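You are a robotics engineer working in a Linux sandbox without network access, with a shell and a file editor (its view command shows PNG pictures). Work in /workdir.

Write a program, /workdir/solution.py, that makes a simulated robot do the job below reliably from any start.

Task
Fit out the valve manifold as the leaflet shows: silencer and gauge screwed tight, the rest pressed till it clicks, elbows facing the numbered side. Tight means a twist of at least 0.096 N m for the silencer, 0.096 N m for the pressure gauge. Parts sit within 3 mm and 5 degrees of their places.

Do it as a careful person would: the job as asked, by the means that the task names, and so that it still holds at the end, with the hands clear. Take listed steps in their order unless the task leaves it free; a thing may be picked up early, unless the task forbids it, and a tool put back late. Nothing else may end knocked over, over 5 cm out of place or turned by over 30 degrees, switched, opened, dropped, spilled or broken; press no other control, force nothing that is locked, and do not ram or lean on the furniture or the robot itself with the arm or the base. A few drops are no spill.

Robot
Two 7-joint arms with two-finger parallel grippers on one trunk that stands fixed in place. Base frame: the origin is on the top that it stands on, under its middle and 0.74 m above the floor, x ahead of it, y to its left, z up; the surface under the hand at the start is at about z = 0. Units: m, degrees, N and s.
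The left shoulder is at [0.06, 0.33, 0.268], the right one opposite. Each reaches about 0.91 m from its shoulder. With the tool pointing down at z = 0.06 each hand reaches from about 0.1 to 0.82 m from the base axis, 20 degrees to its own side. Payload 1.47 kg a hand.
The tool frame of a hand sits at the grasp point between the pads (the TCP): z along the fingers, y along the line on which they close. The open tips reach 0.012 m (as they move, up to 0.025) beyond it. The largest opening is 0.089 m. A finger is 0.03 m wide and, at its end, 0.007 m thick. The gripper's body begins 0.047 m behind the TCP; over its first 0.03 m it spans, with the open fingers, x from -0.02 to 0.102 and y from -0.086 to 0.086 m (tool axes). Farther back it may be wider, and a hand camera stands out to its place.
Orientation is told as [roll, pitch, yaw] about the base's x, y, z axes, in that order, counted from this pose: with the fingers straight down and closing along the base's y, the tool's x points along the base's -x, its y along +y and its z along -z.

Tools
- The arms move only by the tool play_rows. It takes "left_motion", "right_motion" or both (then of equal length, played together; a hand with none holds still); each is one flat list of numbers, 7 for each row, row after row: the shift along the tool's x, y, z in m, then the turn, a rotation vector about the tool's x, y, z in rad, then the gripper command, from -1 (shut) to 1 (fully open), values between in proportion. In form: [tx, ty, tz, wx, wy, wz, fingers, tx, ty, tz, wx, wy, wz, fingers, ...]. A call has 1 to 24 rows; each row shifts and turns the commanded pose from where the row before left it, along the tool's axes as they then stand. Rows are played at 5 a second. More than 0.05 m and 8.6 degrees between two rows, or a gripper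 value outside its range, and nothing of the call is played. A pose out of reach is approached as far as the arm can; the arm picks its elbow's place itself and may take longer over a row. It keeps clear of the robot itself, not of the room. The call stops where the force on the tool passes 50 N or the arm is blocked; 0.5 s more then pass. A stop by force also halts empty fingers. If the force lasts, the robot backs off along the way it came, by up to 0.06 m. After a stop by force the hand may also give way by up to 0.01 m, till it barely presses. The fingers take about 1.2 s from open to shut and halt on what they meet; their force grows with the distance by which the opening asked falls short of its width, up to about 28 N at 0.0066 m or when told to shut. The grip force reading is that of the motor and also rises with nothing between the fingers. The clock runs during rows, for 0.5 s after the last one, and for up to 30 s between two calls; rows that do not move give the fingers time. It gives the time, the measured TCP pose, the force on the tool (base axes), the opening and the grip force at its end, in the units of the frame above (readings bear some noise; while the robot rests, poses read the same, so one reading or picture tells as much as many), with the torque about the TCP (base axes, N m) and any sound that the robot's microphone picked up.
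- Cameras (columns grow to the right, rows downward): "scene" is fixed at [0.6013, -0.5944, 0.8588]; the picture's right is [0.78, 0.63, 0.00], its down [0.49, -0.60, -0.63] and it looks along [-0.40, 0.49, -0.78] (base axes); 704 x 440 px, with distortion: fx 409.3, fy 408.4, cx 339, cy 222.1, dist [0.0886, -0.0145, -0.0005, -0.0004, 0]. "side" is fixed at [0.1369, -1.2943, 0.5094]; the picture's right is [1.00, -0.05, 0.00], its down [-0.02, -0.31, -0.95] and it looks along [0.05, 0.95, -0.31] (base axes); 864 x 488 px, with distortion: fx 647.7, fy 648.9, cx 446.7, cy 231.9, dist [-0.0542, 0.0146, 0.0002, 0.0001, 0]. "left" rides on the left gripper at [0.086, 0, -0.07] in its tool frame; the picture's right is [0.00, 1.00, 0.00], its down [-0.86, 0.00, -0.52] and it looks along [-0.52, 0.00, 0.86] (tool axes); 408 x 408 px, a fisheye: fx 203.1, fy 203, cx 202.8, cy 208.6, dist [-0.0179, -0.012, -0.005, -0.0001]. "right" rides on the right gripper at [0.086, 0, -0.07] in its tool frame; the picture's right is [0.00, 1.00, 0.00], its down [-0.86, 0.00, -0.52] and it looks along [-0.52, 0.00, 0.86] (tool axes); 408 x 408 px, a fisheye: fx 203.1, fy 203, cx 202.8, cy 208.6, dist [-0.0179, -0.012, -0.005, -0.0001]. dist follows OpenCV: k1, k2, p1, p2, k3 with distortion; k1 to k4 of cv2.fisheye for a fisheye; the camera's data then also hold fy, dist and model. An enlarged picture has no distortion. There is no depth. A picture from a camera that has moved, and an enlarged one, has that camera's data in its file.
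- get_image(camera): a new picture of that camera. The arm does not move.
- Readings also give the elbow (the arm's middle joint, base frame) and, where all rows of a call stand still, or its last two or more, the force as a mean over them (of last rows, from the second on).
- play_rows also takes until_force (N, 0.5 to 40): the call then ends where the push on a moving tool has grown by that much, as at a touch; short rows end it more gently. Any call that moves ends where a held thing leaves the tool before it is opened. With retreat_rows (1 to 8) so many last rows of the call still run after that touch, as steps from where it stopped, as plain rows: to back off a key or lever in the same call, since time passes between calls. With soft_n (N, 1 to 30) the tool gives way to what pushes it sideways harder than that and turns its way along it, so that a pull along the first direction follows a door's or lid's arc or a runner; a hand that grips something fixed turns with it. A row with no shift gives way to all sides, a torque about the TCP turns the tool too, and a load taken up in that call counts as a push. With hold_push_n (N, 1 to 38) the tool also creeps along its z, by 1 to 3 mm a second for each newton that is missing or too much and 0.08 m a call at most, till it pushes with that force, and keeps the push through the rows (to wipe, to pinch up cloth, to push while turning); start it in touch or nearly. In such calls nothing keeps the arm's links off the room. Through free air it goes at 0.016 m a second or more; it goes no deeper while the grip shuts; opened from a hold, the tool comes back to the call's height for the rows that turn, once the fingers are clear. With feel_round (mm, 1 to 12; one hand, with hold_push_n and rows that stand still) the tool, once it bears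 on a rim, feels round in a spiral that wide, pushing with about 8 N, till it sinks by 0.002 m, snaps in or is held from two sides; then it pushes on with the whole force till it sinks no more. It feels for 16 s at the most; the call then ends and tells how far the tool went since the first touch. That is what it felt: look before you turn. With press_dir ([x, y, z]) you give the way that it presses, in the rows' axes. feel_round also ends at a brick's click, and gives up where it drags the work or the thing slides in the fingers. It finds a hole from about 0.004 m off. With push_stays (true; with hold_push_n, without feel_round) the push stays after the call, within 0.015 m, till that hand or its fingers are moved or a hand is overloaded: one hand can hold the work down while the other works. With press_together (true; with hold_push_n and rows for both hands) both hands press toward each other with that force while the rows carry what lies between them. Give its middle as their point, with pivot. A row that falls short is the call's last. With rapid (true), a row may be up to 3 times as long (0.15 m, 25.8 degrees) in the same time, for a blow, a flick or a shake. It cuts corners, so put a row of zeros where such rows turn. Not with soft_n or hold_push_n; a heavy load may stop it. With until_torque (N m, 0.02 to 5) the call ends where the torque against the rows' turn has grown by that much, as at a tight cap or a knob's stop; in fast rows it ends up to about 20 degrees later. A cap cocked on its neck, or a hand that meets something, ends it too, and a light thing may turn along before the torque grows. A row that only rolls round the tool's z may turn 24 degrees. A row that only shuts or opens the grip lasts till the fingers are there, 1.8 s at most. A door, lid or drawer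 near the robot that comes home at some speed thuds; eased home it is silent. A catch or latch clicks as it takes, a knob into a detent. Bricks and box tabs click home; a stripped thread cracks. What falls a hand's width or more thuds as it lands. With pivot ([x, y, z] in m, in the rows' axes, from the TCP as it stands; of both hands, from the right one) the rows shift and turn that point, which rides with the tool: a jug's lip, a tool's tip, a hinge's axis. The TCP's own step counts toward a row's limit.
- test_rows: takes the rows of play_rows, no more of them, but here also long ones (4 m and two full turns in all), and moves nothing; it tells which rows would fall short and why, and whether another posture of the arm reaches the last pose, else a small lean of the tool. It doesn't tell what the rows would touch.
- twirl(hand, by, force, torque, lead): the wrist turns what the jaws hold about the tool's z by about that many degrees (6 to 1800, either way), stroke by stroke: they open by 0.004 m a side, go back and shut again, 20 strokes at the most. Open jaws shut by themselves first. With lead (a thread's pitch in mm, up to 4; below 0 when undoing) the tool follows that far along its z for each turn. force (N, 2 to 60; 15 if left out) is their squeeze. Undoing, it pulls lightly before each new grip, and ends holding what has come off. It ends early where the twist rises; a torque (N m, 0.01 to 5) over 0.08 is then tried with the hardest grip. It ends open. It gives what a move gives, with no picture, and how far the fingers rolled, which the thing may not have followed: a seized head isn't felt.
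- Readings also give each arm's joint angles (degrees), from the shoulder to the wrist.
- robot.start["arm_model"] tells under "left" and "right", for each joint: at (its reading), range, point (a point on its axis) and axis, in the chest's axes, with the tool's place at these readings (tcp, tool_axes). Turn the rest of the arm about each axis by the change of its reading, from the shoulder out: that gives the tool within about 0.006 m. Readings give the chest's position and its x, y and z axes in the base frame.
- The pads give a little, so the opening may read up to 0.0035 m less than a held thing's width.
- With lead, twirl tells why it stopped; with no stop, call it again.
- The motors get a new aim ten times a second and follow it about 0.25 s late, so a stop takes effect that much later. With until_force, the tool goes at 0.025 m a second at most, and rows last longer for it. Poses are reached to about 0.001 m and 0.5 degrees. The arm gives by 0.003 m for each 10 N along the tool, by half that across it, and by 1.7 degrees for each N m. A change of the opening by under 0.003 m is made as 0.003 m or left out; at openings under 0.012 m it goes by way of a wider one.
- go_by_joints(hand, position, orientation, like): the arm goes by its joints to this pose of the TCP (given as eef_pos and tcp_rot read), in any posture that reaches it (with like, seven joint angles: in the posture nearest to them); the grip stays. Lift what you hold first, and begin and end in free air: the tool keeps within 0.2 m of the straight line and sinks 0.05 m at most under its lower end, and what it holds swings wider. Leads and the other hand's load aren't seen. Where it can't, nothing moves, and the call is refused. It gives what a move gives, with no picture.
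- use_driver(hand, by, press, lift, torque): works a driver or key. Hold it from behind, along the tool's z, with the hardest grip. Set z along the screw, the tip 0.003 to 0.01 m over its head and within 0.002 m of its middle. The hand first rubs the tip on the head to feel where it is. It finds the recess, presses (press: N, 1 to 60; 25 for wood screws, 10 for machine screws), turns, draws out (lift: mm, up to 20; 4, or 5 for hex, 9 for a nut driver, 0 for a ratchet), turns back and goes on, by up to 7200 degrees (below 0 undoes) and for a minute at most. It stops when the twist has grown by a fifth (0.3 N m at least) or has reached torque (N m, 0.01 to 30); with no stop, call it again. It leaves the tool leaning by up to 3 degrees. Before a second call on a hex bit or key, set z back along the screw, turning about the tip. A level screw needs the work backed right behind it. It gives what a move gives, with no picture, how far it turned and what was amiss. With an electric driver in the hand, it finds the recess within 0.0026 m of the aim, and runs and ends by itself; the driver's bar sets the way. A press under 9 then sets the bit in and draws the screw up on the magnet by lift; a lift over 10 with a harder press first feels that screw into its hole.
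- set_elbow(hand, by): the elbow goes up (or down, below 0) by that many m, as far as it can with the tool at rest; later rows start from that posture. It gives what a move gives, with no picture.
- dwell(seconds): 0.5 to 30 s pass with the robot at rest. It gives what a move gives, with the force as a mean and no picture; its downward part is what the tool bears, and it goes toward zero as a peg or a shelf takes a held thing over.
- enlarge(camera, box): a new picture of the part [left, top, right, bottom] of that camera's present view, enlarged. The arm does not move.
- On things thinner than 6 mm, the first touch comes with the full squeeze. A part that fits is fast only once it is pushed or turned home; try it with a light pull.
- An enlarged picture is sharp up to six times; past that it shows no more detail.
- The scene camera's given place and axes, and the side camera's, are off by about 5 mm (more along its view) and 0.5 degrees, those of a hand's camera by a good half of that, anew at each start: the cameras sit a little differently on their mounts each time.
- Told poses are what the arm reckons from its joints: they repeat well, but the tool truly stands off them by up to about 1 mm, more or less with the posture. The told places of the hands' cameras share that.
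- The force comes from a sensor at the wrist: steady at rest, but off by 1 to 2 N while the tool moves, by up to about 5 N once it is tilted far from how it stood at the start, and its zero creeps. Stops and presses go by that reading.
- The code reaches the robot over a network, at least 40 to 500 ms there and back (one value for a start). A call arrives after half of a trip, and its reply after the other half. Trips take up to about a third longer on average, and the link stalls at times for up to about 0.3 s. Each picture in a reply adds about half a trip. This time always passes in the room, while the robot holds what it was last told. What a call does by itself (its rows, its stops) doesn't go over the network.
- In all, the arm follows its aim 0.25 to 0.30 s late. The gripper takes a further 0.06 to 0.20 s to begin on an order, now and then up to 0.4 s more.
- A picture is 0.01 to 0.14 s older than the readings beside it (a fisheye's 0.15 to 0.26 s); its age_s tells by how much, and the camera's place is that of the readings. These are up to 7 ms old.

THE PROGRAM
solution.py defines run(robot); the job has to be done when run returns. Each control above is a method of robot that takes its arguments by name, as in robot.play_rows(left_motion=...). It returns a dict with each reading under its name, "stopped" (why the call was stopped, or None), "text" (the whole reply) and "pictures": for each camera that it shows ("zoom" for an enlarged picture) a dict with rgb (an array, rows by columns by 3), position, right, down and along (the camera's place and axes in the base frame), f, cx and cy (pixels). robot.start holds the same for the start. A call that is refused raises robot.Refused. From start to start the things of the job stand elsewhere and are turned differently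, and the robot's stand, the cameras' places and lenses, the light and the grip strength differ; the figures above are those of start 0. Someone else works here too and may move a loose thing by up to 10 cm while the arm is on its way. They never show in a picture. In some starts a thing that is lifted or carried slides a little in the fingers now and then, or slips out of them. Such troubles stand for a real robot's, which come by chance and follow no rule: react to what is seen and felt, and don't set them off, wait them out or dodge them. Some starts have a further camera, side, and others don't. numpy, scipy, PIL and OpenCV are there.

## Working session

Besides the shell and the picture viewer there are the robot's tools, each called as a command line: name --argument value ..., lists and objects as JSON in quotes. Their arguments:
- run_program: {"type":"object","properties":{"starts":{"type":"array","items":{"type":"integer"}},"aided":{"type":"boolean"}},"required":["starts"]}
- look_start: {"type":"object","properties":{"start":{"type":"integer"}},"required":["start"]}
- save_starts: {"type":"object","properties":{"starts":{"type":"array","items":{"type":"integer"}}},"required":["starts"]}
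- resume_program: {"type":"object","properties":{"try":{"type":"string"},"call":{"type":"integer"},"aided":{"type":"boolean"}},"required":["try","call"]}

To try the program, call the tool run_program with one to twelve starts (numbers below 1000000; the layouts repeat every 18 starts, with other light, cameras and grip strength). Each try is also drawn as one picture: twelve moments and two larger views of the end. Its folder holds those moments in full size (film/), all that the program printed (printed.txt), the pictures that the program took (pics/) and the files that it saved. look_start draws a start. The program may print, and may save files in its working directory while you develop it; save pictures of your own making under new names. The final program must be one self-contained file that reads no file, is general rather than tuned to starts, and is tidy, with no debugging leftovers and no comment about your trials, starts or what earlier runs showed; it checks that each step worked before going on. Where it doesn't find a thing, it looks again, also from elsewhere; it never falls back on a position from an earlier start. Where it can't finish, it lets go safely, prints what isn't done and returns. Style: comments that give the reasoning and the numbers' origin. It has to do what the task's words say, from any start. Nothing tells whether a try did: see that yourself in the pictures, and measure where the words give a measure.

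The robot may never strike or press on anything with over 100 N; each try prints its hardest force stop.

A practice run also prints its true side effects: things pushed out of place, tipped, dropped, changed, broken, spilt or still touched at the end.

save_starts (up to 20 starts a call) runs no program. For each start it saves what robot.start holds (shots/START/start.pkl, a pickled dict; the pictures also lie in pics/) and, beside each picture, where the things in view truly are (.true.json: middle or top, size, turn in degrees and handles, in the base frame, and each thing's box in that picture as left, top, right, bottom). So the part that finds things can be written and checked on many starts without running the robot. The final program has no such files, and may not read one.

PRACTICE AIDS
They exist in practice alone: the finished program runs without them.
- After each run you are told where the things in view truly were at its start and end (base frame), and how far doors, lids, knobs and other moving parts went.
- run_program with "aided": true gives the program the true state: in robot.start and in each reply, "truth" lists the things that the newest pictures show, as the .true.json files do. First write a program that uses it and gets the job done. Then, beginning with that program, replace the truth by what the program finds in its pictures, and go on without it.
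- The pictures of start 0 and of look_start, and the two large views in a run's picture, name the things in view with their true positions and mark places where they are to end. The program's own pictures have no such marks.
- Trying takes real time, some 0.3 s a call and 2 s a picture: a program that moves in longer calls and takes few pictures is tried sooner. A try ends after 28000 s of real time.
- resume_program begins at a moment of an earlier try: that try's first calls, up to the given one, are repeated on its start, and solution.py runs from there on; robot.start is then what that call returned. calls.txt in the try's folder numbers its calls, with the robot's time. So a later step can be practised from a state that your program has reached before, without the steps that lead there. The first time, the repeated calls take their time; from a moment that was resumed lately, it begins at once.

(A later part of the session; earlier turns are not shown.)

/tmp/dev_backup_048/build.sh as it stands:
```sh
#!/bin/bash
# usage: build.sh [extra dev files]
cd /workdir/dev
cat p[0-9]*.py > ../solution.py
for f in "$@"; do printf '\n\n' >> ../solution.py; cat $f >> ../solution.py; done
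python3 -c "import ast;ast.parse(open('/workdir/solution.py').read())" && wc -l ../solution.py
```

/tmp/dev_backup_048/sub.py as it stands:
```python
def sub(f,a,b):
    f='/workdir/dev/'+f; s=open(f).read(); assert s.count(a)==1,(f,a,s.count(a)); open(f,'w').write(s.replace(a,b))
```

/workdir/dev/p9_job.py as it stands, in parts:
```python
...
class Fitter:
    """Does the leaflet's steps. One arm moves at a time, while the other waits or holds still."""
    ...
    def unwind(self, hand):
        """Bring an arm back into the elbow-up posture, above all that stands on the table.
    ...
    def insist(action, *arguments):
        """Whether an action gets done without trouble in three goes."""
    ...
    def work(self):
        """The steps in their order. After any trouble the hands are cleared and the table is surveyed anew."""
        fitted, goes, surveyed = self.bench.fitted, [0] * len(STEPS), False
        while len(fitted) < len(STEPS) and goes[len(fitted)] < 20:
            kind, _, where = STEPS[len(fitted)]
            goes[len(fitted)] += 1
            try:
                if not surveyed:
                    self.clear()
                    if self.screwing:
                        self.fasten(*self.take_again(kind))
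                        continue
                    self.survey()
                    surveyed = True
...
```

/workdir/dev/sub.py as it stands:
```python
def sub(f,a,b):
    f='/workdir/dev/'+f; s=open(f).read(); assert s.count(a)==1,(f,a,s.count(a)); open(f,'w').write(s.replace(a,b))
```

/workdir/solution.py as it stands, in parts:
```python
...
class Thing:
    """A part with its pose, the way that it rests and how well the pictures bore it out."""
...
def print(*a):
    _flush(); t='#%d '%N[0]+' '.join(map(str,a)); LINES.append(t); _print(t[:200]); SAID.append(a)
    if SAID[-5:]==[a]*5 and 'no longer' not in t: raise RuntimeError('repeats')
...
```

run_program --starts '[3023,3020]' --aided true

```text
start 3023: the program ran to its end; ended at 2559 s after 930 calls; force stops 0; side effects: none; picture: runs/051_start3023/film.png
truly, at the start (base frame, m): solenoid valve middle [0.138, 0.724, 0.01], turned 141.0 degrees; solenoid valve middle [0.121, 0.452, 0.01], turned 30.0 degrees; solenoid valve middle [0.335, 0.563, 0.01], turned -119.0 degrees; blanking plate middle [0.23, 0.575, 0.009], turned -155.0 degrees; solenoid valve middle [0.317, 0.439, 0.01], turned 7.0 degrees; elbow fitting middle [0.061, -0.1, 0.007], turned 46.0 degrees; elbow fitting middle [0.067, -0.192, 0.007], turned -176.0 degrees; elbow fitting middle [0.155, 0.155, 0.007], turned -154.0 degrees; elbow fitting middle [0.357, 0.196, 0.007], turned 104.0 degrees; port stopper middle [0.092, 0.026, 0.007], turned 129.0 degrees; pressure gauge middle [0.262, -0.036, 0.016], turned 0.0 degrees; silencer middle [0.343, 0.112, 0.008], turned 40.0 degrees; leaflet middle [0.597, 0.176, 0.133], turned -107.0 degrees
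truly, at the end (base frame, m): solenoid valve middle [0.27, 0.18, 0.055], turned -90.0 degrees; solenoid valve middle [0.27, 0.225, 0.055], turned -90.0 degrees; solenoid valve middle [0.27, 0.27, 0.055], turned -90.0 degrees; blanking plate middle [0.27, 0.135, 0.041], turned -90.0 degrees; solenoid valve middle [0.27, 0.09, 0.055], turned -90.0 degrees; elbow fitting middle [0.197, 0.225, 0.044], turned -89.0 degrees; elbow fitting middle [0.197, 0.09, 0.044], turned -89.0 degrees; elbow fitting middle [0.197, 0.18, 0.044], turned -90.0 degrees; elbow fitting middle [0.197, 0.27, 0.044], turned -90.0 degrees; port stopper middle [0.205, 0.135, 0.04], turned 12.0 degrees; pressure gauge middle [0.25, 0.328, 0.044], turned -5.0 degrees; silencer middle [0.25, 0.032, 0.046], turned -173.0 degrees; arbor flange middle [0.32, -0.935, 0.006], turned -90.0 degrees; arbor middle [0.32, -1.04, 0.099], turned -78.0 degrees; arbor flange middle [0.21, -1.04, 0.006], turned -90.0 degrees; bench bin middle [0.675, 0.69, 0.03], turned -87.0 degrees
#149 blue valve at station 3: the blue valve is no longer in the left hand
#295 elbow in port 1: the elbow is no longer in the right hand
#347 elbow in port 1: the elbow is no longer in the right hand
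#490 elbow in port 3: the elbow is no longer in the left hand
#648 stopper in port 4: the stopper is no longer in the left hand
#682 stopper in port 4: the stopper is no longer in the right hand
#764 silencer in the right-hand hole: the silencer is no longer in the right hand
#930 All parts are fitted.
#930 cpu 718

start 3020: the program ran to its end; ended at 2226 s after 819 calls; force stops 1, the hardest at 50 N; side effects: none; picture: runs/051_start3020/film.png
truly, at the start (base frame, m): solenoid valve middle [0.289, 0.442, 0.01], turned -103.0 degrees; solenoid valve middle [0.356, 0.13, 0.01], turned -56.0 degrees; solenoid valve middle [0.407, 0.525, 0.01], turned -120.0 degrees; blanking plate middle [0.193, 0.317, 0.009], turned -2.0 degrees; solenoid valve middle [0.117, 0.553, 0.01], turned -162.0 degrees; elbow fitting middle [0.159, 0.057, 0.007], turned 103.0 degrees; elbow fitting middle [0.253, -0.126, 0.009], turned -106.0 degrees; elbow fitting middle [0.156, -0.289, 0.007], turned 9.0 degrees; elbow fitting middle [0.465, -0.064, 0.007], turned 176.0 degrees; port stopper middle [0.309, -0.426, 0.007], turned -105.0 degrees; pressure gauge middle [0.33, 0.02, 0.02], turned -73.0 degrees; silencer middle [0.36, -0.243, 0.008], turned -111.0 degrees; leaflet middle [0.565, 0.216, 0.133], turned -80.0 degrees
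truly, at the end (base frame, m): solenoid valve middle [0.27, 0.08, 0.055], turned -90.0 degrees; solenoid valve middle [0.27, 0.125, 0.055], turned -90.0 degrees; solenoid valve middle [0.27, 0.17, 0.055], turned -90.0 degrees; blanking plate middle [0.27, 0.035, 0.041], turned -90.0 degrees; solenoid valve middle [0.27, -0.01, 0.055], turned -90.0 degrees; elbow fitting middle [0.197, 0.17, 0.044], turned -90.0 degrees; elbow fitting middle [0.197, 0.08, 0.044], turned -90.0 degrees; elbow fitting middle [0.197, 0.125, 0.044], turned -90.0 degrees; elbow fitting middle [0.198, -0.01, 0.044], turned -89.0 degrees; port stopper middle [0.205, 0.035, 0.04], turned -91.0 degrees; pressure gauge middle [0.25, 0.228, 0.044], turned -70.0 degrees; silencer middle [0.25, -0.068, 0.046], turned -178.0 degrees; arbor flange middle [0.32, -1.035, 0.006], turned -90.0 degrees; bench bin middle [0.675, -0.79, 0.03], turned -87.0 degrees
#286 elbow in port 1: the elbow is no longer in the left hand
#329 elbow in port 1: the elbow is no longer in the left hand
#464 elbow in port 2: the elbow is no longer in the right hand
#819 All parts are fitted.
#819 cpu 380
```

```bash
cd /workdir/runs; cat 051_start3023/trace.txt | cut -c1-1500; echo; cat 051_start3020/trace.txt | cut -c1-700
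```

```text
#36 SURVEY gau0.7 sil0.8 sto0.7 elb0.5 elb0.5 red0.5 blu0.7 gre0.7 elb0.7 elb0.6 blu0.7 bla0.6 #41 look l blu 335.0,562.7,9.7 0.65 w72.1/72.0 pass 0.80 -0.5,-0.8,-1.1 2d held 0.85 -1.4,0.0,-0.4 1d #70 seat -1.3,1.1 8:5.4 18:2.3 [#75 snap] 24:-1.6 sight -0.4,0.2,-0.3 0.2x -0.1z ok r t=192
#86 look l red 121.9,452.3,9.7 0.66 w72.1/72.4 ASIDE #100 look l red 378.5,340.8,9.6 0.69 w72.1/72.0 pass 0.86 -0.8,-0.8,-1.3 4d held 0.79 -1.4,-0.0,-0.1 0d #125 seat -1.4,1.3 8:5.6 18:2.5 [#130 snap] 24:-1.1 sight -0.3,0.2,-0.2 0.2x -0.1z ok r t=325
#142 look l blu 137.7,723.5,9.6 0.74 w72.1/72.0 [#149 the held thing left the tool]
#149 blue valve at station 3: the blue valve is no longer in the left hand
#171 SURVEY gau0.2 gau0.6 sil0.9 sto0.6 elb0.6 gre0.7 elb0.6 bla0.7 bla0.4 blu0.8 sto0.6 elb0.5 elb0.5 #176 look l blu 109.9,687.4,9.6 0.72 w72.1/72.0 pass 0.73 -1.2,0.8,-1.8 5d held 0.78 -1.5,-0.1,-1.9 1d #206 seat -1.6,1.4 8:5.9 18:1.4 [#212 snap] 24:-2.8 sight 0.1,0.1,-0.2 0.2x 0.0z ok r t=537
#223 look l gre 316.8,439.2,9.6 0.72 w72.1/72.0 pass 0.94 0.0,-0.1,-1.5 1d held 0.79 -1.3,-0.1,-2.6 4d #251 seat -1.1,1.1 8:5.0 18:1.5 [#257 snap] 24:-2.5 sight -0.5,0.2,-0.2 -0.0x -0.1z ok r t=638
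#266 look l bla 229.7,574.7,8.9 0.66 w20.1/20.0 held 0.82 -1.2,0.1,-1.6 0d #274 seat -1.0,2.0 8:2.6 [#279 snap] 18:-0.9 ok l t=708
#287 look r elb 155.3,154.9,7.0 0.43 [#295 the held thing left the tool]
#295 elbow in port 1: the elbow is no longer in the right hand
#321 SURVEY gau0.7 sil0.8 sto0.7 elb0.3 elb0.5 elb0.3 elb0.5 elb0.6 elb0.6 elb0.2 elb0.5 #325 look l elb 357.0,196.3,7.0 0.47 w8.0/8.0 pass 0.57 0.1,1.7,-0.0 2d [#347 the held thing left the tool thud]
#347 elbow in port 1: the elbow is no longer in the right hand
#373 SURVEY elb0.2 gau0.7 sto0.7 elb0.6 elb0.6 elb0.4 sil0.9 elb0.6 elb0.3 elb0.4 sto0.2 elb0.5 elb0.5 #378 look l elb 472.6,-38.0,7.0 0.46 w8.0/8.0 pass 0.74 0.3,-0.6,0.2 1d held 0.67 -0.6,0.1,-1.0 1d #403 seat -0.3,0.8 8:1.1 18:0.9 [#409 snap] 24:-0.3 sight -0.3,0.5,0.3 0.0x -0.1z ok r t=1056
#416 look r elb 61.4,-102.1,7.0 0.48 #423 look l elb 60.3,-100.6,7.0 0.54 w13.9/13.5 ASIDE #442 look l elb 121.2,-100.3,7.0 0.50 w7.7/8.0 pass 0.26 0.2,1.5,-1.3 9d held 0.67 -1.4,-0.1,-0.6 1d #467 seat 0.3,1.1 8:14.2 10F:1.1 18:0.7 [#473 snap] 24:-0.3 sight -1.0,0.2,0.3 0.0x 0.8z ok r t=1280
#485 look l elb 101.0,129.9,7.0 0.50
#490 elbow in port 3: the elbow is no longer in the left hand
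#513 SURVEY gau0.6 elb0.2 sto0.7 sil0.8 elb0.2 elb0.4 elb0.2 sto0.4 elb0.6 elb0.5 elb0.5 #517 look r elb 146.0,202.1,7.0 0.54 w42.0/42.0 ASIDE #540 look l elb 379.2,240.1,7.0 0.67 w8.0/8.0 pass 0.63 -0.0,-0.6,0.3 1d held 0.61 -0.8,-0.0,-2.8 1d #565 seat -0.6,0.7 8:13.4 10F:0.6 18:0.2 [#572 snap] 24:-0.7 sight -0.1,0.3,0.2 -0.0x -0.4z ok r t=1568
#585 look l elb 66.5,-192.2,7.0 0.53 w12.4/14.1 ASIDE #604 look r elb 319.1,-340.7,7.0 0.49 w8.0/8.0 pass 0.80 0.2,0.8,0.2 1d held 0.75 0.3,-0.1,-0.2 1d #627 seat 0.0,1.7 8:13.6 10F:1.4 18:1.1 [#632 snap] 24:-0.3 sight -0.4,-0.0,0.2 -0.0x 0.5z ok l t=1724
#640 look l sto 91.9,25.2,7.4 0.82 w21.3/21.1 ASIDE [#648 the held thing left the tool]
#648 stopper in port 4: the stopper is no longer in the left hand
#672 SURVEY gau0.7 sil0.8 sto0.8 sto0.2 gau0.1 sto0.2 #674 look r sto 479.6,-115.0,7.4 0.70 w8.0/8.0 [#682 the held thing left the tool]
#682 stopper in port 4: the stopper is no longer in the right hand
#707 SURVEY gau0.7 sil0.7 sto0.8 sto0.6 #709 look r sto 398.8,-141.1,7.4 0.66 w7.7/8.0 pass 0.83 -0.3,1.0,-0.2 0d held 0.65 0.2,0.1,0.0 0d #736 seat -1.5,1.0 8:14.1 10F:1.4 18:0.6 [#743 snap] 24:-2.4 ok l t=1962
#749 look l sil 343.9,112.5,9.6 0.62 #754 look r sil 342.5,112.7,9.7 0.64 w15.6/16.0 ASIDE [#764 the held thing left the tool]
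#764 silencer in the right-hand hole: the silencer is no longer in the right hand
#789 SURVEY gau0.6 sil0.8 gau0.1 gau0.1 #793 look l sil 375.2,221.7,9.7 0.61 w19.6/18.5 pass 0.84 -0.3,0.6,0.8 2d held 0.92 0.1,-0.0,-0.2 1d #820 seat -0.6,1.2 8:3.4 3:3.4 [#828 990.0] [#829 the twist at the wrist rose to the torque asked for 84.0] ok r t=2223
#841 look l gau None #846 look r gau 262.1,-36.4,16.3 0.39 w39.6/39.6 ASIDE #864 look l gau 383.6,36.3,19.7 0.41 w39.3/40.0 pass 0.79 -0.0,0.7,0.8 0d held 0.72 -1.1,-0.1,-1.0 0d #889 seat -0.6,1.2 8:4.0 3:4.0 [#899 1000.0] [#900 the twist at the wrist rose to the torque asked for 63.0] ok r t=2498
sight -0.3,0.6,-0.1 0.1x -0.2z sight -0.5,0.4,-0.2 0.1x -0.1z sight -0.1,0.6,-0.1 0.1x 0.0z sight -0.5,0.4,-0.2 -0.1x -0.1z sight -0.4,0.5,0.2 0.0x 0.1z sight -1.0,0.3,0.4 -0.0x 0.9z sight -0.1,0.6,0.2 -0.0x -0.4z sight -0.2,-0.5,0.6 0.0x 0.3z
#930 All parts are fitted.
#930 cpu 718

#26 SURVEY red0.8 gau0.7 sil0.9 elb0.6 elb0.6 blu0.8 blu0.7 bla0.6 gre0.6 sto0.5 elb0.5 elb0.5 #28 look r elb 253.5,-127.0,7.0 0.48 #33 look l elb 254.3,-125.3,7.0 0.55 SHOVE to 167.4,-148.6,7.0 #42 look l blu 406.3,524.9,9.7 0.65 w72.0/72.0 pass 0.68 -1.1,0.7,-1.1 4d held 0.79 -1.3,0.0,0.1 0d #72 seat -2.7,0.4 8:4.4 18:2.1 [#76 snap] 24:-1.7 sight -0.0,0.2,-0.3 -0.2x 0.0z ok r t=209
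#87 look l red 355.3,130.3,9.6 0.70 w72.0/72.0 pass 0.92 -0.5,-1.0,-2.3 2d held 0.74 -0.7,-0.0,-0.7 1d #113 seat -2.0,0.7 8:5.0 18:1.7 [#119 snap] 24:-1.7 sight -0.6,0.0,-0.3 -0.2x 0.1z ok r t=305
#129 look l blu 288.4,441.6,9.6 0.68 w72.0/72.0 pass 0.91 -0.4,-0.3,-2.2 2d held 0.76 -1.1,-0.0,-0.7 1d #155 seat -2.5,0.5 8:4.4 18:2.4 [#161 snap] 24:-1.4 sight 0.3,-0.0,-0.3 -0.2x 0.0z ok r t=397
#171 look l gre 116.1,553.5,9.8 0.52 w45.9/46.2 ASIDE #188 look l gre 220.0,500.9,9.7 0.64 w72.0/72.0 pass 0.94 -0.3,-1.5,-1.6 2d held 0.78 -1.8,0.1,-2.5 3d #209 seat -2.0,0.4 8:5.3 18:1.7 [#215 the force on the tool passed its limit at 50 N (the readings are from  snap] 24:-3.8 sight -0.1,-0.0,-0.2 -0.2x 0.1z ok r t=519
#223 look r bla 191.3,317.1,8.9 0.42 w74.7/74.7 ASIDE #239 look r bla 217.5,354.4,8.9 0.61 w20.1/20.0 held 0.78 -0.4,-0.1,-1.9 0d #248 seat -2.0,0.9 8:5.8 [#253 snap] 18:-1.2 ok r t=586
#263 look l elb 183.0,-146.8,7.0 0.44 w28.8/28.8 ASIDE #278 look l elb 138.8,-158.9,7.0 0.51 w8.1/8.0 [#286 the held thing left the tool]
#286 elbow in port 1: the elbow is no longer in the left hand
#311 SURVEY elb0.2 gau0.6 sil0.9 elb0.5 elb0.6 elb0.6 sto0.3 elb0.2 gau0.3 elb0.3 elb0.3 sto0.6 elb0.5 #319 look r elb None #325 look l elb 465.1,-63.0,7.0 0.47
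#329 elbow in port 1: the elbow is no longer in the left hand
#354 SURVEY gau0.7 sto0.2 elb0.4 sil0.8 elb0.6 elb0.5 elb0.5 elb0.1 elb0.2 elb0.3 elb0.2 sto0.6 elb0.5 #362 look l elb 279.4,173.9,39.1 0.12 #364 look l elb 159.2,57.4,7.0 0.47 w28.8/28.8 ASIDE #377 look l elb 380.5,99.3,7.0 0.50 w8.1/8.0 pass 0.64 0.3,0.8,0.1 0d held 0.71 0.9,-0.2,-1.2 1d #404 seat -2.2,0.1 8:1.3 18:1.1 [#410 snap] 24:-0.8 sight -0.2,-0.2,0.2 0.0x 0.4z ok r t=1028
#422 look l elb 156.4,-288.4,7.0 0.43 w42.0/42.0 ASIDE #436 look l elb 139.9,-179.4,7.0 0.51 w8.1/8.0 pass 0.64 0.5,0.5,-0.5 1d [#464 the held thing left the tool thud]
#464 elbow in port 2: the elbow is no longer in the right hand
#492 SURVEY elb0.3 sto0.4 elb0.2 elb0.2 sil0.9 elb0.5 elb0.6 gau0.7 elb0.5 elb0.2 elb0.1 sto0.8 #505 look l elb None #510 look r elb 342.8,-142.0,7.0 0.52 w28.8/28.8 ASIDE #524 look r elb 379.7,-100.2,7.0 0.45 w8.1/8.0 pass 0.62 0.1,0.0,1.1 0d held 0.75 -0.3,0.2,-1.4 1d #551 seat -1.0,0.7 8:14.0 10F:1.6 18:1.3 [#558 snap] 24:0.3 sight -0.1,0.2,0.2 -0.1x -0.4z ok l t=1454
#568 look r elb 118.0,-90.7,7.0 0.47 w28.8/28.8 ASIDE #586 look r elb 119.1,-100.5,7.0 0.44 w8.1/8.0 pass 0.61 0.0,0.0,0.9 0d held 0.75 -0.9,0.1,-1.2 1d #613 seat -0.8,0.8 8:1.6 18:1.5 [#619 snap] 24:0.5 sight 0.0,0.0,0.1 0.0x -0.5z ok l t=1613
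#626 look l elb 422.9,15.4,7.0 0.55 w8.1/8.0 pass 0.29 0.2,-1.8,-1.4 1d held 0.69 0.4,-0.4,-1.2 0d #654 seat -1.3,-0.1 8:13.7 10F:1.3 18:1.0 [#661 snap] 24:0.1 sight -0.2,0.1,0.3 -0.0x 0.9z ok r t=1714
#668 look r sto 309.1,-425.3,7.4 0.76 w8.1/8.0 pass 0.82 -0.2,1.3,-1.1 0d held 0.67 -0.9,0.1,-0.0 1d #689 seat -0.6,0.9 8:0.8 18:0.4 [#695 snap] 24:-2.2 ok l t=1788
#702 look r sil 358.9,-243.3,9.7 0.76 w19.5/18.5 pass 0.82 0.3,1.4,-0.5 2d held 0.81 -0.3,0.0,-0.1 1d #727 seat -0.5,1.3 8:3.7 3:3.7 [#734 the twist at the wrist rose to the torque asked for 1084.0] ok l t=1933
#738 look l gau 329.8,20.9,19.7 0.27 w39.3/39.6 ASIDE #750 look l gau 382.1,0.4,19.7 0.53 w39.6/40.0 held 0.49 -0.7,0.1,-1.8 2d #763 seat -1.0,1.4 8:4.0 3:4.0 [#771 ] [#772 120.0] [#773 ] [#774 120.0] [#775 ] [#776 120.0] [#777 ] [#778 120.0] [#779 ] [#780 120.0] [#781 ] [#782 120.0] [#783 ] [#784 120.0] [#785 ] [#786 120.0] [#787 ] [#788 the twist at the wrist rose to the torque asked for 74.0] ok l t=2168
sight 1.1,0.6,-0.2 0.0x -0.1z sight 0.7,0.5,-0.2 -0.1x -0.1z sight 1.3,0.6,-0.2 -0.1x -0.1z sight 0.8,0.8,-0.1 0.0x 0.1z sight 0.0,-0.0,0.0 0.0x 0.5z sight -0.9,-0.8,0.2 0.1x -0.5z sight -0.8,-1.0,0.3 0.1x -0.3z sight 0.1,0.0,0.2 -0.0x 1.0z
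#819 All parts are fitted.
#819 cpu 380
```

```bash
cd /workdir/dev; python3 - <<'E'
from sub import sub
sub('p9_job.py','goes[len(fitted)] < 20:','goes[len(fitted)] < 12:')
sub('p9_job.py','''        """The steps in their order. After any trouble the hands are cleared and the table is surveyed anew."""
''','''        """The steps in their order. After any trouble the hands are cleared and the table is surveyed anew.

        A step takes one go, or up to three where a part must be shifted first; twelve leave room for slips.
        """
''')
E
./build.sh; python3 lint.py; cat > t_mock.py <<'E'
import pickle,importlib.util,numpy as np
sp=importlib.util.spec_from_file_location('s','/workdir/solution.py'); S=importlib.util.module_from_spec(sp); sp.loader.exec_module(S)
D=pickle.load(open('/workdir/runs/051_start3023/log.pkl','rb'))
class R:
    class Refused(Exception): pass
    start=D['start']; n=0; refuse=10**9
    def play_rows(s,**k):
        assert all(0<len(v)<=168 and np.isfinite(v).all() for a,v in k.items() if 'motion' in a); return {'stopped':None}
    def go_by_joints(s,**k):
        s.n+=1; assert len(k['like'])==7
        if s.n<=s.refuse: raise s.Refused('no way')
        return {'stopped':None}
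for refuse in (0,3,12,10**9):
    r=R(); r.refuse=refuse; F=S.Fitter(r)
    for h in S.HANDS: F.unwind(h)
    print(refuse,r.n)
F.load['left']=S.Thing(S.STOPPER,np.eye(4)); print(list(filter(F.load.get,S.HANDS)),F.insist(F.let_go,'left'))
E
python3 t_mock.py; grep -n -i -E "start [0-9]|trial|debug|earlier run|pickle|open\(|truth" ../solution.py; cp ../solution.py /tmp/solution_clean_052.py
```

```text
1830 ../solution.py
'ts are fitted.")\n\n\ndef run(robot):\n    Fitter(robot).work()\n'
0 2
3 5
12 14
1000000000 72
['left'] True
```

run_program --starts '[4015,4016,4018,4020,4021,4022,4025,4027,4028,4031]'

```text
start 4015: the program ran to its end; ended at 2035 s after 751 calls; force stops 0; side effects: none; picture: runs/052_start4015/film.png
truly, at the start (base frame, m): solenoid valve middle [0.264, 0.325, 0.01], turned -72.0 degrees; solenoid valve middle [0.161, 0.446, 0.01], turned 17.0 degrees; solenoid valve middle [0.433, 0.263, 0.01], turned 130.0 degrees; blanking plate middle [0.457, 0.458, 0.009], turned -76.0 degrees; solenoid valve middle [0.458, 0.126, 0.01], turned 98.0 degrees; elbow fitting middle [0.171, 0.076, 0.007], turned 97.0 degrees; elbow fitting middle [0.547, -0.317, 0.007], turned 22.0 degrees; elbow fitting middle [0.203, -0.366, 0.007], turned 40.0 degrees; elbow fitting middle [0.457, -0.045, 0.007], turned 122.0 degrees; port stopper middle [0.203, 0.02, 0.007], turned 46.0 degrees; pressure gauge middle [0.41, -0.131, 0.02], turned -70.0 degrees; silencer middle [0.219, -0.021, 0.008], turned 143.0 degrees; leaflet middle [0.65, -0.063, 0.133], turned -91.0 degrees
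truly, at the end (base frame, m): solenoid valve middle [0.32, 0.03, 0.055], turned -90.0 degrees; solenoid valve middle [0.32, 0.075, 0.055], turned -90.0 degrees; solenoid valve middle [0.32, 0.12, 0.055], turned -90.0 degrees; blanking plate middle [0.32, -0.015, 0.041], turned -90.0 degrees; solenoid valve middle [0.32, -0.06, 0.055], turned -90.0 degrees; elbow fitting middle [0.247, 0.075, 0.044], turned -90.0 degrees; elbow fitting middle [0.247, 0.03, 0.044], turned -90.0 degrees; elbow fitting middle [0.247, 0.12, 0.044], turned -90.0 degrees; elbow fitting middle [0.248, -0.06, 0.044], turned -89.0 degrees; port stopper middle [0.255, -0.015, 0.04], turned -92.0 degrees; pressure gauge middle [0.3, 0.178, 0.044], turned -73.0 degrees; silencer middle [0.3, -0.118, 0.046], turned -175.0 degrees; undrilled tube middle [0.39, 1.05, 0.03], turned -90.0 degrees; undrilled tube middle [0.45, 1.05, 0.03], turned -90.0 degrees
blue valve at station 1: the silencer is no longer in the right hand
blue valve at station 1: the silencer is no longer in the right hand
blue valve at station 1: the silencer is no longer in the right hand
blue valve at station 1: the silencer is no longer in the right hand
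blue valve at station 3: the blue valve is no longer in the right hand
All parts are fitted.

start 4016: the program ran to its end; ended at 1444 s after 570 calls; force stops 0; side effects: none; picture: runs/052_start4016/film.png
truly, at the start (base frame, m): solenoid valve middle [0.4, 0.194, 0.01], turned 55.0 degrees; solenoid valve middle [0.293, 0.196, 0.01], turned -38.0 degrees; solenoid valve middle [0.415, 0.101, 0.01], turned 47.0 degrees; blanking plate middle [0.32, 0.404, 0.009], turned -72.0 degrees; solenoid valve middle [0.191, 0.255, 0.01], turned -147.0 degrees; elbow fitting middle [0.42, -0.538, 0.007], turned 75.0 degrees; elbow fitting middle [0.239, -0.274, 0.007], turned -150.0 degrees; elbow fitting middle [0.455, -0.379, 0.007], turned -62.0 degrees; elbow fitting middle [0.244, -0.56, 0.007], turned -25.0 degrees; port stopper middle [0.411, -0.095, 0.007], turned -89.0 degrees; pressure gauge middle [0.358, -0.552, 0.02], turned 12.0 degrees; silencer middle [0.395, -0.436, 0.008], turned -8.0 degrees; leaflet middle [0.624, -0.081, 0.133], turned -97.0 degrees; bench bin middle [0.725, 0.44, 0.03], turned -87.0 degrees
truly, at the end (base frame, m): solenoid valve middle [0.32, -0.07, 0.055], turned -90.0 degrees; solenoid valve middle [0.32, -0.025, 0.055], turned -90.0 degrees; solenoid valve middle [0.32, 0.02, 0.055], turned -90.0 degrees; blanking plate middle [0.32, -0.115, 0.041], turned -90.0 degrees; solenoid valve middle [0.32, -0.16, 0.055], turned -90.0 degrees; elbow fitting middle [0.247, 0.02, 0.044], turned -90.0 degrees; elbow fitting middle [0.248, -0.025, 0.044], turned -90.0 degrees; elbow fitting middle [0.248, -0.16, 0.044], turned -90.0 degrees; port stopper middle [0.255, -0.115, 0.04], turned -45.0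 degrees; pressure gauge middle [0.3, 0.078, 0.044], turned 20.0 degrees; silencer middle [0.3, -0.218, 0.046], turned -179.0 degrees; undrilled tube middle [0.39, 0.95, 0.03], turned -90.0 degrees; undrilled tube middle [0.45, 0.95, 0.03], turned -90.0 degrees
All parts are fitted.

start 4018: the program ran to its end; ended at 1579 s after 641 calls; force stops 0; side effects: none; picture: runs/052_start4018/film.png
truly, at the start (base frame, m): solenoid valve middle [0.41, 0.164, 0.01], turned 150.0 degrees; solenoid valve middle [0.427, -0.029, 0.01], turned -25.0 degrees; solenoid valve middle [0.148, 0.19, 0.01], turned -126.0 degrees; blanking plate middle [0.324, 0.103, 0.009], turned -124.0 degrees; solenoid valve middle [0.195, -0.119, 0.01], turned -113.0 degrees; elbow fitting middle [0.43, -0.617, 0.007], turned -163.0 degrees; elbow fitting middle [0.44, -0.389, 0.007], turned -138.0 degrees; elbow fitting middle [0.153, -0.527, 0.007], turned -96.0 degrees; elbow fitting middle [0.188, -0.377, 0.007], turned -48.0 degrees; port stopper middle [0.429, -0.188, 0.007], turned 17.0 degrees; pressure gauge middle [0.397, -0.313, 0.02], turned 119.0 degrees; silencer middle [0.19, -0.567, 0.008], turned -103.0 degrees; leaflet middle [0.616, -0.241, 0.133], turned -101.0 degrees
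truly, at the end (base frame, m): solenoid valve middle [0.32, -0.17, 0.055], turned -90.0 degrees; solenoid valve middle [0.32, -0.125, 0.055], turned -90.0 degrees; solenoid valve middle [0.32, -0.08, 0.055], turned -90.0 degrees; blanking plate middle [0.32, -0.215, 0.041], turned -90.0 degrees; solenoid valve middle [0.32, -0.26, 0.055], turned -90.0 degrees; elbow fitting middle [0.248, -0.26, 0.044], turned -89.0 degrees; elbow fitting middle [0.248, -0.17, 0.044], turned -89.0 degrees; elbow fitting middle [0.248, -0.125, 0.044], turned -89.0 degrees; elbow fitting middle [0.248, -0.08, 0.044], turned -89.0 degrees; port stopper middle [0.255, -0.215, 0.04], turned -100.0 degrees; pressure gauge middle [0.3, -0.022, 0.044], turned -13.0 degrees; silencer middle [0.3, -0.318, 0.046], turned -175.0 degrees; undrilled tube middle [0.39, 0.85, 0.03], turned -90.0 degrees; undrilled tube middle [0.45, 0.85, 0.03], turned -90.0 degrees
gauge in the left-hand hole: the gauge is no longer in the right hand
gauge in the left-hand hole: the gauge is not in its hole
All parts are fitted.

start 4020: the program ran to its end; ended at 2091 s after 831 calls; force stops 0; side effects: none; picture: runs/052_start4020/film.png
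truly, at the start (base frame, m): solenoid valve middle [0.386, 0.095, 0.01], turned 147.0 degrees; solenoid valve middle [0.251, 0.275, 0.01], turned -161.0 degrees; solenoid valve middle [0.467, 0.024, 0.01], turned -153.0 degrees; blanking plate middle [0.429, 0.303, 0.009], turned -83.0 degrees; solenoid valve middle [0.41, 0.425, 0.01], turned 66.0 degrees; elbow fitting middle [0.498, -0.127, 0.007], turned 90.0 degrees; elbow fitting middle [0.421, -0.165, 0.007], turned -117.0 degrees; elbow fitting middle [0.365, -0.567, 0.007], turned 114.0 degrees; elbow fitting middle [0.11, -0.215, 0.007], turned -146.0 degrees; port stopper middle [0.453, -0.267, 0.007], turned 30.0 degrees; pressure gauge middle [0.24, -0.421, 0.02], turned 24.0 degrees; silencer middle [0.246, -0.482, 0.008], turned -154.0 degrees; leaflet middle [0.648, -0.052, 0.133], turned -94.0 degrees
truly, at the end (base frame, m): solenoid valve middle [0.32, -0.07, 0.055], turned -90.0 degrees; solenoid valve middle [0.32, -0.025, 0.055], turned -90.0 degrees; solenoid valve middle [0.32, 0.02, 0.055], turned -90.0 degrees; blanking plate middle [0.32, -0.115, 0.041], turned -90.0 degrees; solenoid valve middle [0.32, -0.16, 0.055], turned -90.0 degrees; elbow fitting middle [0.248, -0.16, 0.044], turned -90.0 degrees; elbow fitting middle [0.247, 0.02, 0.044], turned -90.0 degrees; elbow fitting middle [0.248, -0.07, 0.044], turned -89.0 degrees; port stopper middle [0.255, -0.115, 0.04], turned -87.0 degrees; pressure gauge middle [0.3, 0.078, 0.044], turned 33.0 degrees; silencer middle [0.3, -0.218, 0.046], turned 6.0 degrees; undrilled tube middle [0.39, 0.95, 0.03], turned -90.0 degrees; undrilled tube middle [0.45, 0.95, 0.03], turned -90.0 degrees
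red valve at station 2: the red valve is no longer in the right hand
blue valve at station 3: the blue valve is no longer in the left hand
green valve at station 5: the green valve is no longer in the right hand
blanking plate at station 4: the blanking plate is no longer in the left hand
elbow in port 2: the elbow is no longer in the left hand
silencer in the right-hand hole: the silencer is no longer in the right hand
All parts are fitted.

start 4021: the program ran to its end; ended at 1664 s after 641 calls; force stops 0; side effects: none; picture: runs/052_start4021/film.png
truly, at the start (base frame, m): solenoid valve middle [0.482, 0.311, 0.01], turned 123.0 degrees; solenoid valve middle [0.324, 0.255, 0.01], turned -57.0 degrees; solenoid valve middle [0.448, 0.084, 0.01], turned 50.0 degrees; blanking plate middle [0.4, 0.445, 0.009], turned -146.0 degrees; solenoid valve middle [0.105, 0.218, 0.01], turned -152.0 degrees; elbow fitting middle [0.182, -0.519, 0.007], turned -86.0 degrees; elbow fitting middle [0.346, -0.276, 0.01], turned -97.0 degrees; elbow fitting middle [0.481, -0.589, 0.007], turned 38.0 degrees; elbow fitting middle [0.517, -0.353, 0.007], turned -72.0 degrees; port stopper middle [0.148, -0.239, 0.007], turned 105.0 degrees; pressure gauge middle [0.215, -0.393, 0.02], turned -105.0 degrees; silencer middle [0.438, -0.193, 0.008], turned -46.0 degrees; leaflet middle [0.638, 0.028, 0.133], turned -96.0 degrees
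truly, at the end (base frame, m): solenoid valve middle [0.32, -0.07, 0.055], turned -90.0 degrees; solenoid valve middle [0.32, -0.025, 0.055], turned -90.0 degrees; solenoid valve middle [0.32, 0.02, 0.055], turned -90.0 degrees; blanking plate middle [0.32, -0.115, 0.041], turned -90.0 degrees; solenoid valve middle [0.32, -0.16, 0.055], turned -90.0 degrees; elbow fitting middle [0.247, -0.025, 0.044], turned -90.0 degrees; elbow fitting middle [0.248, -0.16, 0.044], turned -89.0 degrees; elbow fitting middle [0.247, 0.02, 0.044], turned -90.0 degrees; elbow fitting middle [0.247, -0.07, 0.044], turned -90.0 degrees; port stopper middle [0.255, -0.115, 0.04], turned -107.0 degrees; pressure gauge middle [0.3, 0.078, 0.044], turned -97.0 degrees; silencer middle [0.3, -0.218, 0.046], turned -177.0 degrees; undrilled tube middle [0.39, 0.95, 0.03], turned -90.0 degrees; undrilled tube middle [0.45, 0.95, 0.03], turned -90.0 degrees
red valve at station 2: the red valve is no longer in the left hand
green valve at station 5: the fingers met something on their way to the green valve
All parts are fitted.

start 4022: the program ran to its end; ended at 2163 s after 783 calls; force stops 0; side effects: none; picture: runs/052_start4022/film.png
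truly, at the start (base frame, m): solenoid valve middle [0.41, 0.197, 0.01], turned 72.0 degrees; solenoid valve middle [0.259, 0.22, 0.01], turned 158.0 degrees; solenoid valve middle [0.364, 0.335, 0.01], turned -144.0 degrees; blanking plate middle [0.522, 0.422, 0.009], turned -55.0 degrees; solenoid valve middle [0.441, -0.035, 0.01], turned 159.0 degrees; elbow fitting middle [0.201, -0.055, 0.007], turned 151.0 degrees; elbow fitting middle [0.474, -0.435, 0.007], turned 117.0 degrees; elbow fitting middle [0.17, -0.366, 0.007], turned 60.0 degrees; elbow fitting middle [0.427, -0.2, 0.007], turned 134.0 degrees; port stopper middle [0.224, -0.303, 0.007], turned -74.0 degrees; pressure gauge middle [0.293, -0.559, 0.02], turned -90.0 degrees; silencer middle [0.338, -0.288, 0.008], turned -95.0 degrees; leaflet middle [0.602, -0.174, 0.133], turned -91.0 degrees
truly, at the end (base frame, m): solenoid valve middle [0.32, -0.07, 0.055], turned -90.0 degrees; solenoid valve middle [0.32, -0.025, 0.055], turned -90.0 degrees; solenoid valve middle [0.32, 0.02, 0.055], turned -90.0 degrees; blanking plate middle [0.32, -0.115, 0.041], turned -90.0 degrees; solenoid valve middle [0.32, -0.16, 0.055], turned -90.0 degrees; elbow fitting middle [0.247, -0.025, 0.044], turned -90.0 degrees; elbow fitting middle [0.247, -0.07, 0.044], turned -90.0 degrees; elbow fitting middle [0.247, -0.16, 0.044], turned -90.0 degrees; elbow fitting middle [0.247, 0.02, 0.044], turned -90.0 degrees; port stopper middle [0.255, -0.115, 0.04], turned -102.0 degrees; pressure gauge middle [0.3, 0.078, 0.044], turned -84.0 degrees; silencer middle [0.3, -0.218, 0.046], turned -174.0 degrees; undrilled tube middle [0.39, 0.95, 0.03], turned -90.0 degrees; undrilled tube middle [0.45,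 0.95, 0.03], turned -90.0 degrees
elbow in port 1: the fingers met something on their way to the elbow
elbow in port 5: the fingers met something on their way to the elbow
elbow in port 5: the elbow is no longer in the left hand
elbow in port 5: the fingers met something on their way to the elbow
elbow in port 5: the fingers met something on their way to the elbow
All parts are fitted.

start 4025: the program ran to its end; ended at 2969 s after 957 calls; force stops 0; side effects: none; picture: runs/052_start4025/film.png
truly, at the start (base frame, m): solenoid valve middle [0.389, 0.127, 0.01], turned -109.0 degrees; solenoid valve middle [0.383, -0.135, 0.01], turned -160.0 degrees; solenoid valve middle [0.268, 0.17, 0.01], turned -22.0 degrees; blanking plate middle [0.155, 0.208, 0.009], turned -81.0 degrees; solenoid valve middle [0.386, 0.272, 0.01], turned -147.0 degrees; elbow fitting middle [0.183, -0.611, 0.007], turned -102.0 degrees; elbow fitting middle [0.386, -0.577, 0.007], turned -161.0 degrees; elbow fitting middle [0.189, -0.447, 0.007], turned -171.0 degrees; elbow fitting middle [0.105, -0.171, 0.007], turned 1.0 degrees; port stopper middle [0.38, -0.33, 0.007], turned 160.0 degrees; pressure gauge middle [0.199, -0.337, 0.02], turned -165.0 degrees; silencer middle [0.153, -0.277, 0.008], turned 53.0 degrees; leaflet middle [0.641, -0.091, 0.133], turned -86.0 degrees
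truly, at the end (base frame, m): solenoid valve middle [0.27, -0.03, 0.055], turned -90.0 degrees; solenoid valve middle [0.27, -0.075, 0.055], turned -90.0 degrees; solenoid valve middle [0.27, -0.12, 0.055], turned -90.0 degrees; blanking plate middle [0.27, -0.165, 0.041], turned -90.0 degrees; solenoid valve middle [0.27, -0.21, 0.055], turned -90.0 degrees; elbow fitting middle [0.197, -0.075, 0.044], turned -90.0 degrees; elbow fitting middle [0.197, -0.12, 0.044], turned -90.0 degrees; elbow fitting middle [0.198, -0.21, 0.044], turned -91.0 degrees; elbow fitting middle [0.197, -0.03, 0.044], turned -90.0 degrees; port stopper middle [0.205, -0.165, 0.04], turned -79.0 degrees; pressure gauge middle [0.381, -0.3, 0.02], turned -164.0 degrees; silencer middle [0.125, -0.179, 0.008], turned 115.0 degrees; undrilled tube middle [0.34, 0.9, 0.03], turned -90.0 degrees; undrilled tube middle [0.4, 0.9, 0.03], turned -90.0 degrees; supply carton middle [0.675, 0.74, 0.05], turned -94.0 degrees; supply carton middle [0.675, -0.63, 0.05], turned -94.0 degrees
blue valve at station 1: the fingers met something on their way to the gauge
blue valve at station 1: the left hand does not get to [ 0.16 -0.31  0.06]
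blue valve at station 1: the fingers met something on their way to the silencer
elbow in port 3: the right arm was stopped: stopped in row 2 (left hand): the held thing left the tool; the commanded pose is now the measured one
elbow in port 3: the elbow is no longer in the left hand
silencer in the right-hand hole: the fingers met something on their way to the silencer
silencer in the right-hand hole: the left hand does not get to [ 0.16 -0.29  0.05]
silencer in the right-hand hole: no silencer is found that a hand can take
silencer in the right-hand hole: the left hand does not get to [ 0.16 -0.29  0.05]
silencer in the right-hand hole: the fingers met something on their way to the silencer
silencer in the right-hand hole: the left hand does not get to [ 0.14 -0.22  0.05]
Not done: silencer in the right-hand hole, gauge in the left-hand hole

start 4027: the program ran to its end; ended at 1511 s after 596 calls; force stops 0; side effects: none; picture: runs/052_start4027/film.png
truly, at the start (base frame, m): solenoid valve middle [0.172, 0.204, 0.01], turned 156.0 degrees; solenoid valve middle [0.433, 0.094, 0.01], turned 4.0 degrees; solenoid valve middle [0.199, 0.31, 0.01], turned 27.0 degrees; blanking plate middle [0.152, 0.515, 0.009], turned 32.0 degrees; solenoid valve middle [0.487, 0.303, 0.01], turned -36.0 degrees; elbow fitting middle [0.2, -0.029, 0.007], turned 68.0 degrees; elbow fitting middle [0.187, -0.215, 0.007], turned -106.0 degrees; elbow fitting middle [0.496, -0.287, 0.007], turned 173.0 degrees; elbow fitting middle [0.403, -0.502, 0.007], turned 151.0 degrees; port stopper middle [0.398, -0.032, 0.007], turned -170.0 degrees; pressure gauge middle [0.219, -0.379, 0.02], turned 8.0 degrees; silencer middle [0.445, -0.158, 0.008],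 turned -112.0 degrees; leaflet middle [0.65, -0.004, 0.133], turned -105.0 degrees
truly, at the end (base frame, m): solenoid valve middle [0.32, 0.03, 0.055], turned -90.0 degrees; solenoid valve middle [0.32, 0.075, 0.055], turned -90.0 degrees; solenoid valve middle [0.32, 0.12, 0.055], turned -90.0 degrees; blanking plate middle [0.32, -0.015, 0.041], turned -90.0 degrees; solenoid valve middle [0.32, -0.06, 0.055], turned -90.0 degrees; elbow fitting middle [0.248, 0.075, 0.044], turned -89.0 degrees; elbow fitting middle [0.247, 0.12, 0.044], turned -90.0 degrees; elbow fitting middle [0.248, -0.06, 0.044], turned -89.0 degrees; elbow fitting middle [0.248, 0.03, 0.044], turned -89.0 degrees; port stopper middle [0.255, -0.015, 0.04], turned -23.0 degrees; pressure gauge middle [0.3, 0.178, 0.044], turned 12.0 degrees; silencer middle [0.3, -0.118, 0.046], turned -177.0 degrees; undrilled tube middle [0.39, 1.05, 0.03], turned -90.0 degrees; undrilled tube middle [0.45, 1.05, 0.03], turned -90.0 degrees
blue valve at station 1: the right hand does not get to [0.2  0.32 0.04]
All parts are fitted.

start 4028: the program ran to its end; ended at 1674 s after 633 calls; force stops 0; side effects: none; picture: runs/052_start4028/film.png
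truly, at the start (base frame, m): solenoid valve middle [0.289, 0.442, 0.01], turned -103.0 degrees; solenoid valve middle [0.356, 0.13, 0.01], turned -56.0 degrees; solenoid valve middle [0.407, 0.525, 0.01], turned -120.0 degrees; blanking plate middle [0.193, 0.317, 0.009], turned -2.0 degrees; solenoid valve middle [0.117, 0.553, 0.01], turned -162.0 degrees; elbow fitting middle [0.159, 0.057, 0.007], turned 103.0 degrees; elbow fitting middle [0.253, -0.126, 0.009], turned -106.0 degrees; elbow fitting middle [0.156, -0.289, 0.007], turned 9.0 degrees; elbow fitting middle [0.465, -0.064, 0.007], turned 176.0 degrees; port stopper middle [0.309, -0.426, 0.007], turned -105.0 degrees; pressure gauge middle [0.33, 0.02, 0.02], turned -73.0 degrees; silencer middle [0.36, -0.243, 0.008], turned -111.0 degrees; leaflet middle [0.565, 0.216, 0.133], turned -80.0 degrees
truly, at the end (base frame, m): solenoid valve middle [0.27, 0.17, 0.055], turned -90.0 degrees; solenoid valve middle [0.27, 0.125, 0.055], turned -90.0 degrees; solenoid valve middle [0.27, 0.08, 0.055], turned -90.0 degrees; blanking plate middle [0.27, 0.035, 0.041], turned -90.0 degrees; solenoid valve middle [0.27, -0.01, 0.055], turned -90.0 degrees; elbow fitting middle [0.197, 0.125, 0.044], turned -90.0 degrees; elbow fitting middle [0.198, -0.01, 0.044], turned -90.0 degrees; elbow fitting middle [0.197, 0.08, 0.044], turned -89.0 degrees; elbow fitting middle [0.197, 0.17, 0.044], turned -90.0 degrees; port stopper middle [0.205, 0.035, 0.04], turned -89.0 degrees; pressure gauge middle [0.25, 0.228, 0.044], turned -68.0 degrees; silencer middle [0.25, -0.068, 0.046], turned -175.0 degrees; arbor flange middle [0.32, -1.035, 0.006], turned -90.0 degrees; bench bin middle [0.675, -0.79,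 0.03], turned -87.0 degrees
blue valve at station 1: the blue valve is no longer in the left hand
All parts are fitted.

start 4031: the program ran to its end; ended at 2107 s after 717 calls; force stops 0; side effects: none; picture: runs/052_start4031/film.png
truly, at the start (base frame, m): solenoid valve middle [0.138, 0.723, 0.01], turned 141.0 degrees; solenoid valve middle [0.121, 0.452, 0.01], turned 30.0 degrees; solenoid valve middle [0.336, 0.563, 0.01], turned -119.0 degrees; blanking plate middle [0.23, 0.575, 0.009], turned -155.0 degrees; solenoid valve middle [0.317, 0.439, 0.01], turned 7.0 degrees; elbow fitting middle [0.061, -0.1, 0.007], turned 46.0 degrees; elbow fitting middle [0.067, -0.192, 0.007], turned -176.0 degrees; elbow fitting middle [0.155, 0.155, 0.007], turned -154.0 degrees; elbow fitting middle [0.357, 0.196, 0.007], turned 104.0 degrees; port stopper middle [0.092, 0.026, 0.007], turned 129.0 degrees; pressure gauge middle [0.262, -0.036, 0.016], turned 0.0 degrees; silencer middle [0.343, 0.112, 0.008], turned 40.0 degrees; leaflet middle [0.597, 0.176, 0.133], turned -107.0 degrees
truly, at the end (base frame, m): solenoid valve middle [0.27, 0.18, 0.055], turned -90.0 degrees; solenoid valve middle [0.27, 0.225, 0.055], turned -90.0 degrees; solenoid valve middle [0.27, 0.27, 0.056], turned -90.0 degrees; blanking plate middle [0.27, 0.135, 0.041], turned -90.0 degrees; solenoid valve middle [0.27, 0.09, 0.055], turned -90.0 degrees; elbow fitting middle [0.198, 0.225, 0.044], turned -89.0 degrees; elbow fitting middle [0.197, 0.09, 0.044], turned -90.0 degrees; elbow fitting middle [0.197, 0.18, 0.044], turned -90.0 degrees; elbow fitting middle [0.197, 0.27, 0.044], turned -90.0 degrees; port stopper middle [0.205, 0.135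, 0.04], turned 106.0 degrees; pressure gauge middle [0.25, 0.328, 0.044], turned -4.0 degrees; silencer middle [0.25, 0.032, 0.046], turned -177.0 degrees; arbor flange middle [0.32, -0.935, 0.006], turned -90.0 degrees; arbor middle [0.32, -1.04, 0.099], turned -78.0 degrees; arbor flange middle [0.21, -1.04, 0.006], turned -90.0 degrees; bench bin middle [0.675, 0.69, 0.03], turned -87.0 degrees
blue valve at station 3: the fingers met something on their way to the blue valve
stopper in port 4: the stopper is no longer in the left hand
All parts are fitted.
```

```bash
cd /workdir/runs; python3 - <<'E'
import glob,cv2,numpy as np,json
rows=[]
for s in (4016,4020,4025):
    fs=sorted(glob.glob(f'052_start{s}/pics/*_zoom.png'),key=lambda f:int(f.split('/')[-1].split('_')[0]))[-4:]
    ims=[]
    for f in fs:
        im=cv2.resize(cv2.imread(f),(340,340),interpolation=cv2.INTER_AREA); im=(255*(im/255)**0.7).astype(np.uint8)
        p=json.load(open(f[:-3]+'json'))['position']
        cv2.putText(im,'%d cam y=%.3f'%(s,p[1]),(3,20),0,0.6,(0,255,255),2); ims.append(im)
    rows.append(np.hstack(ims))
cv2.imwrite('/tmp/a.png',np.vstack(rows))
E
cmp /workdir/solution.py 052_start4016/solution.py && echo same
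```

```text
same
```

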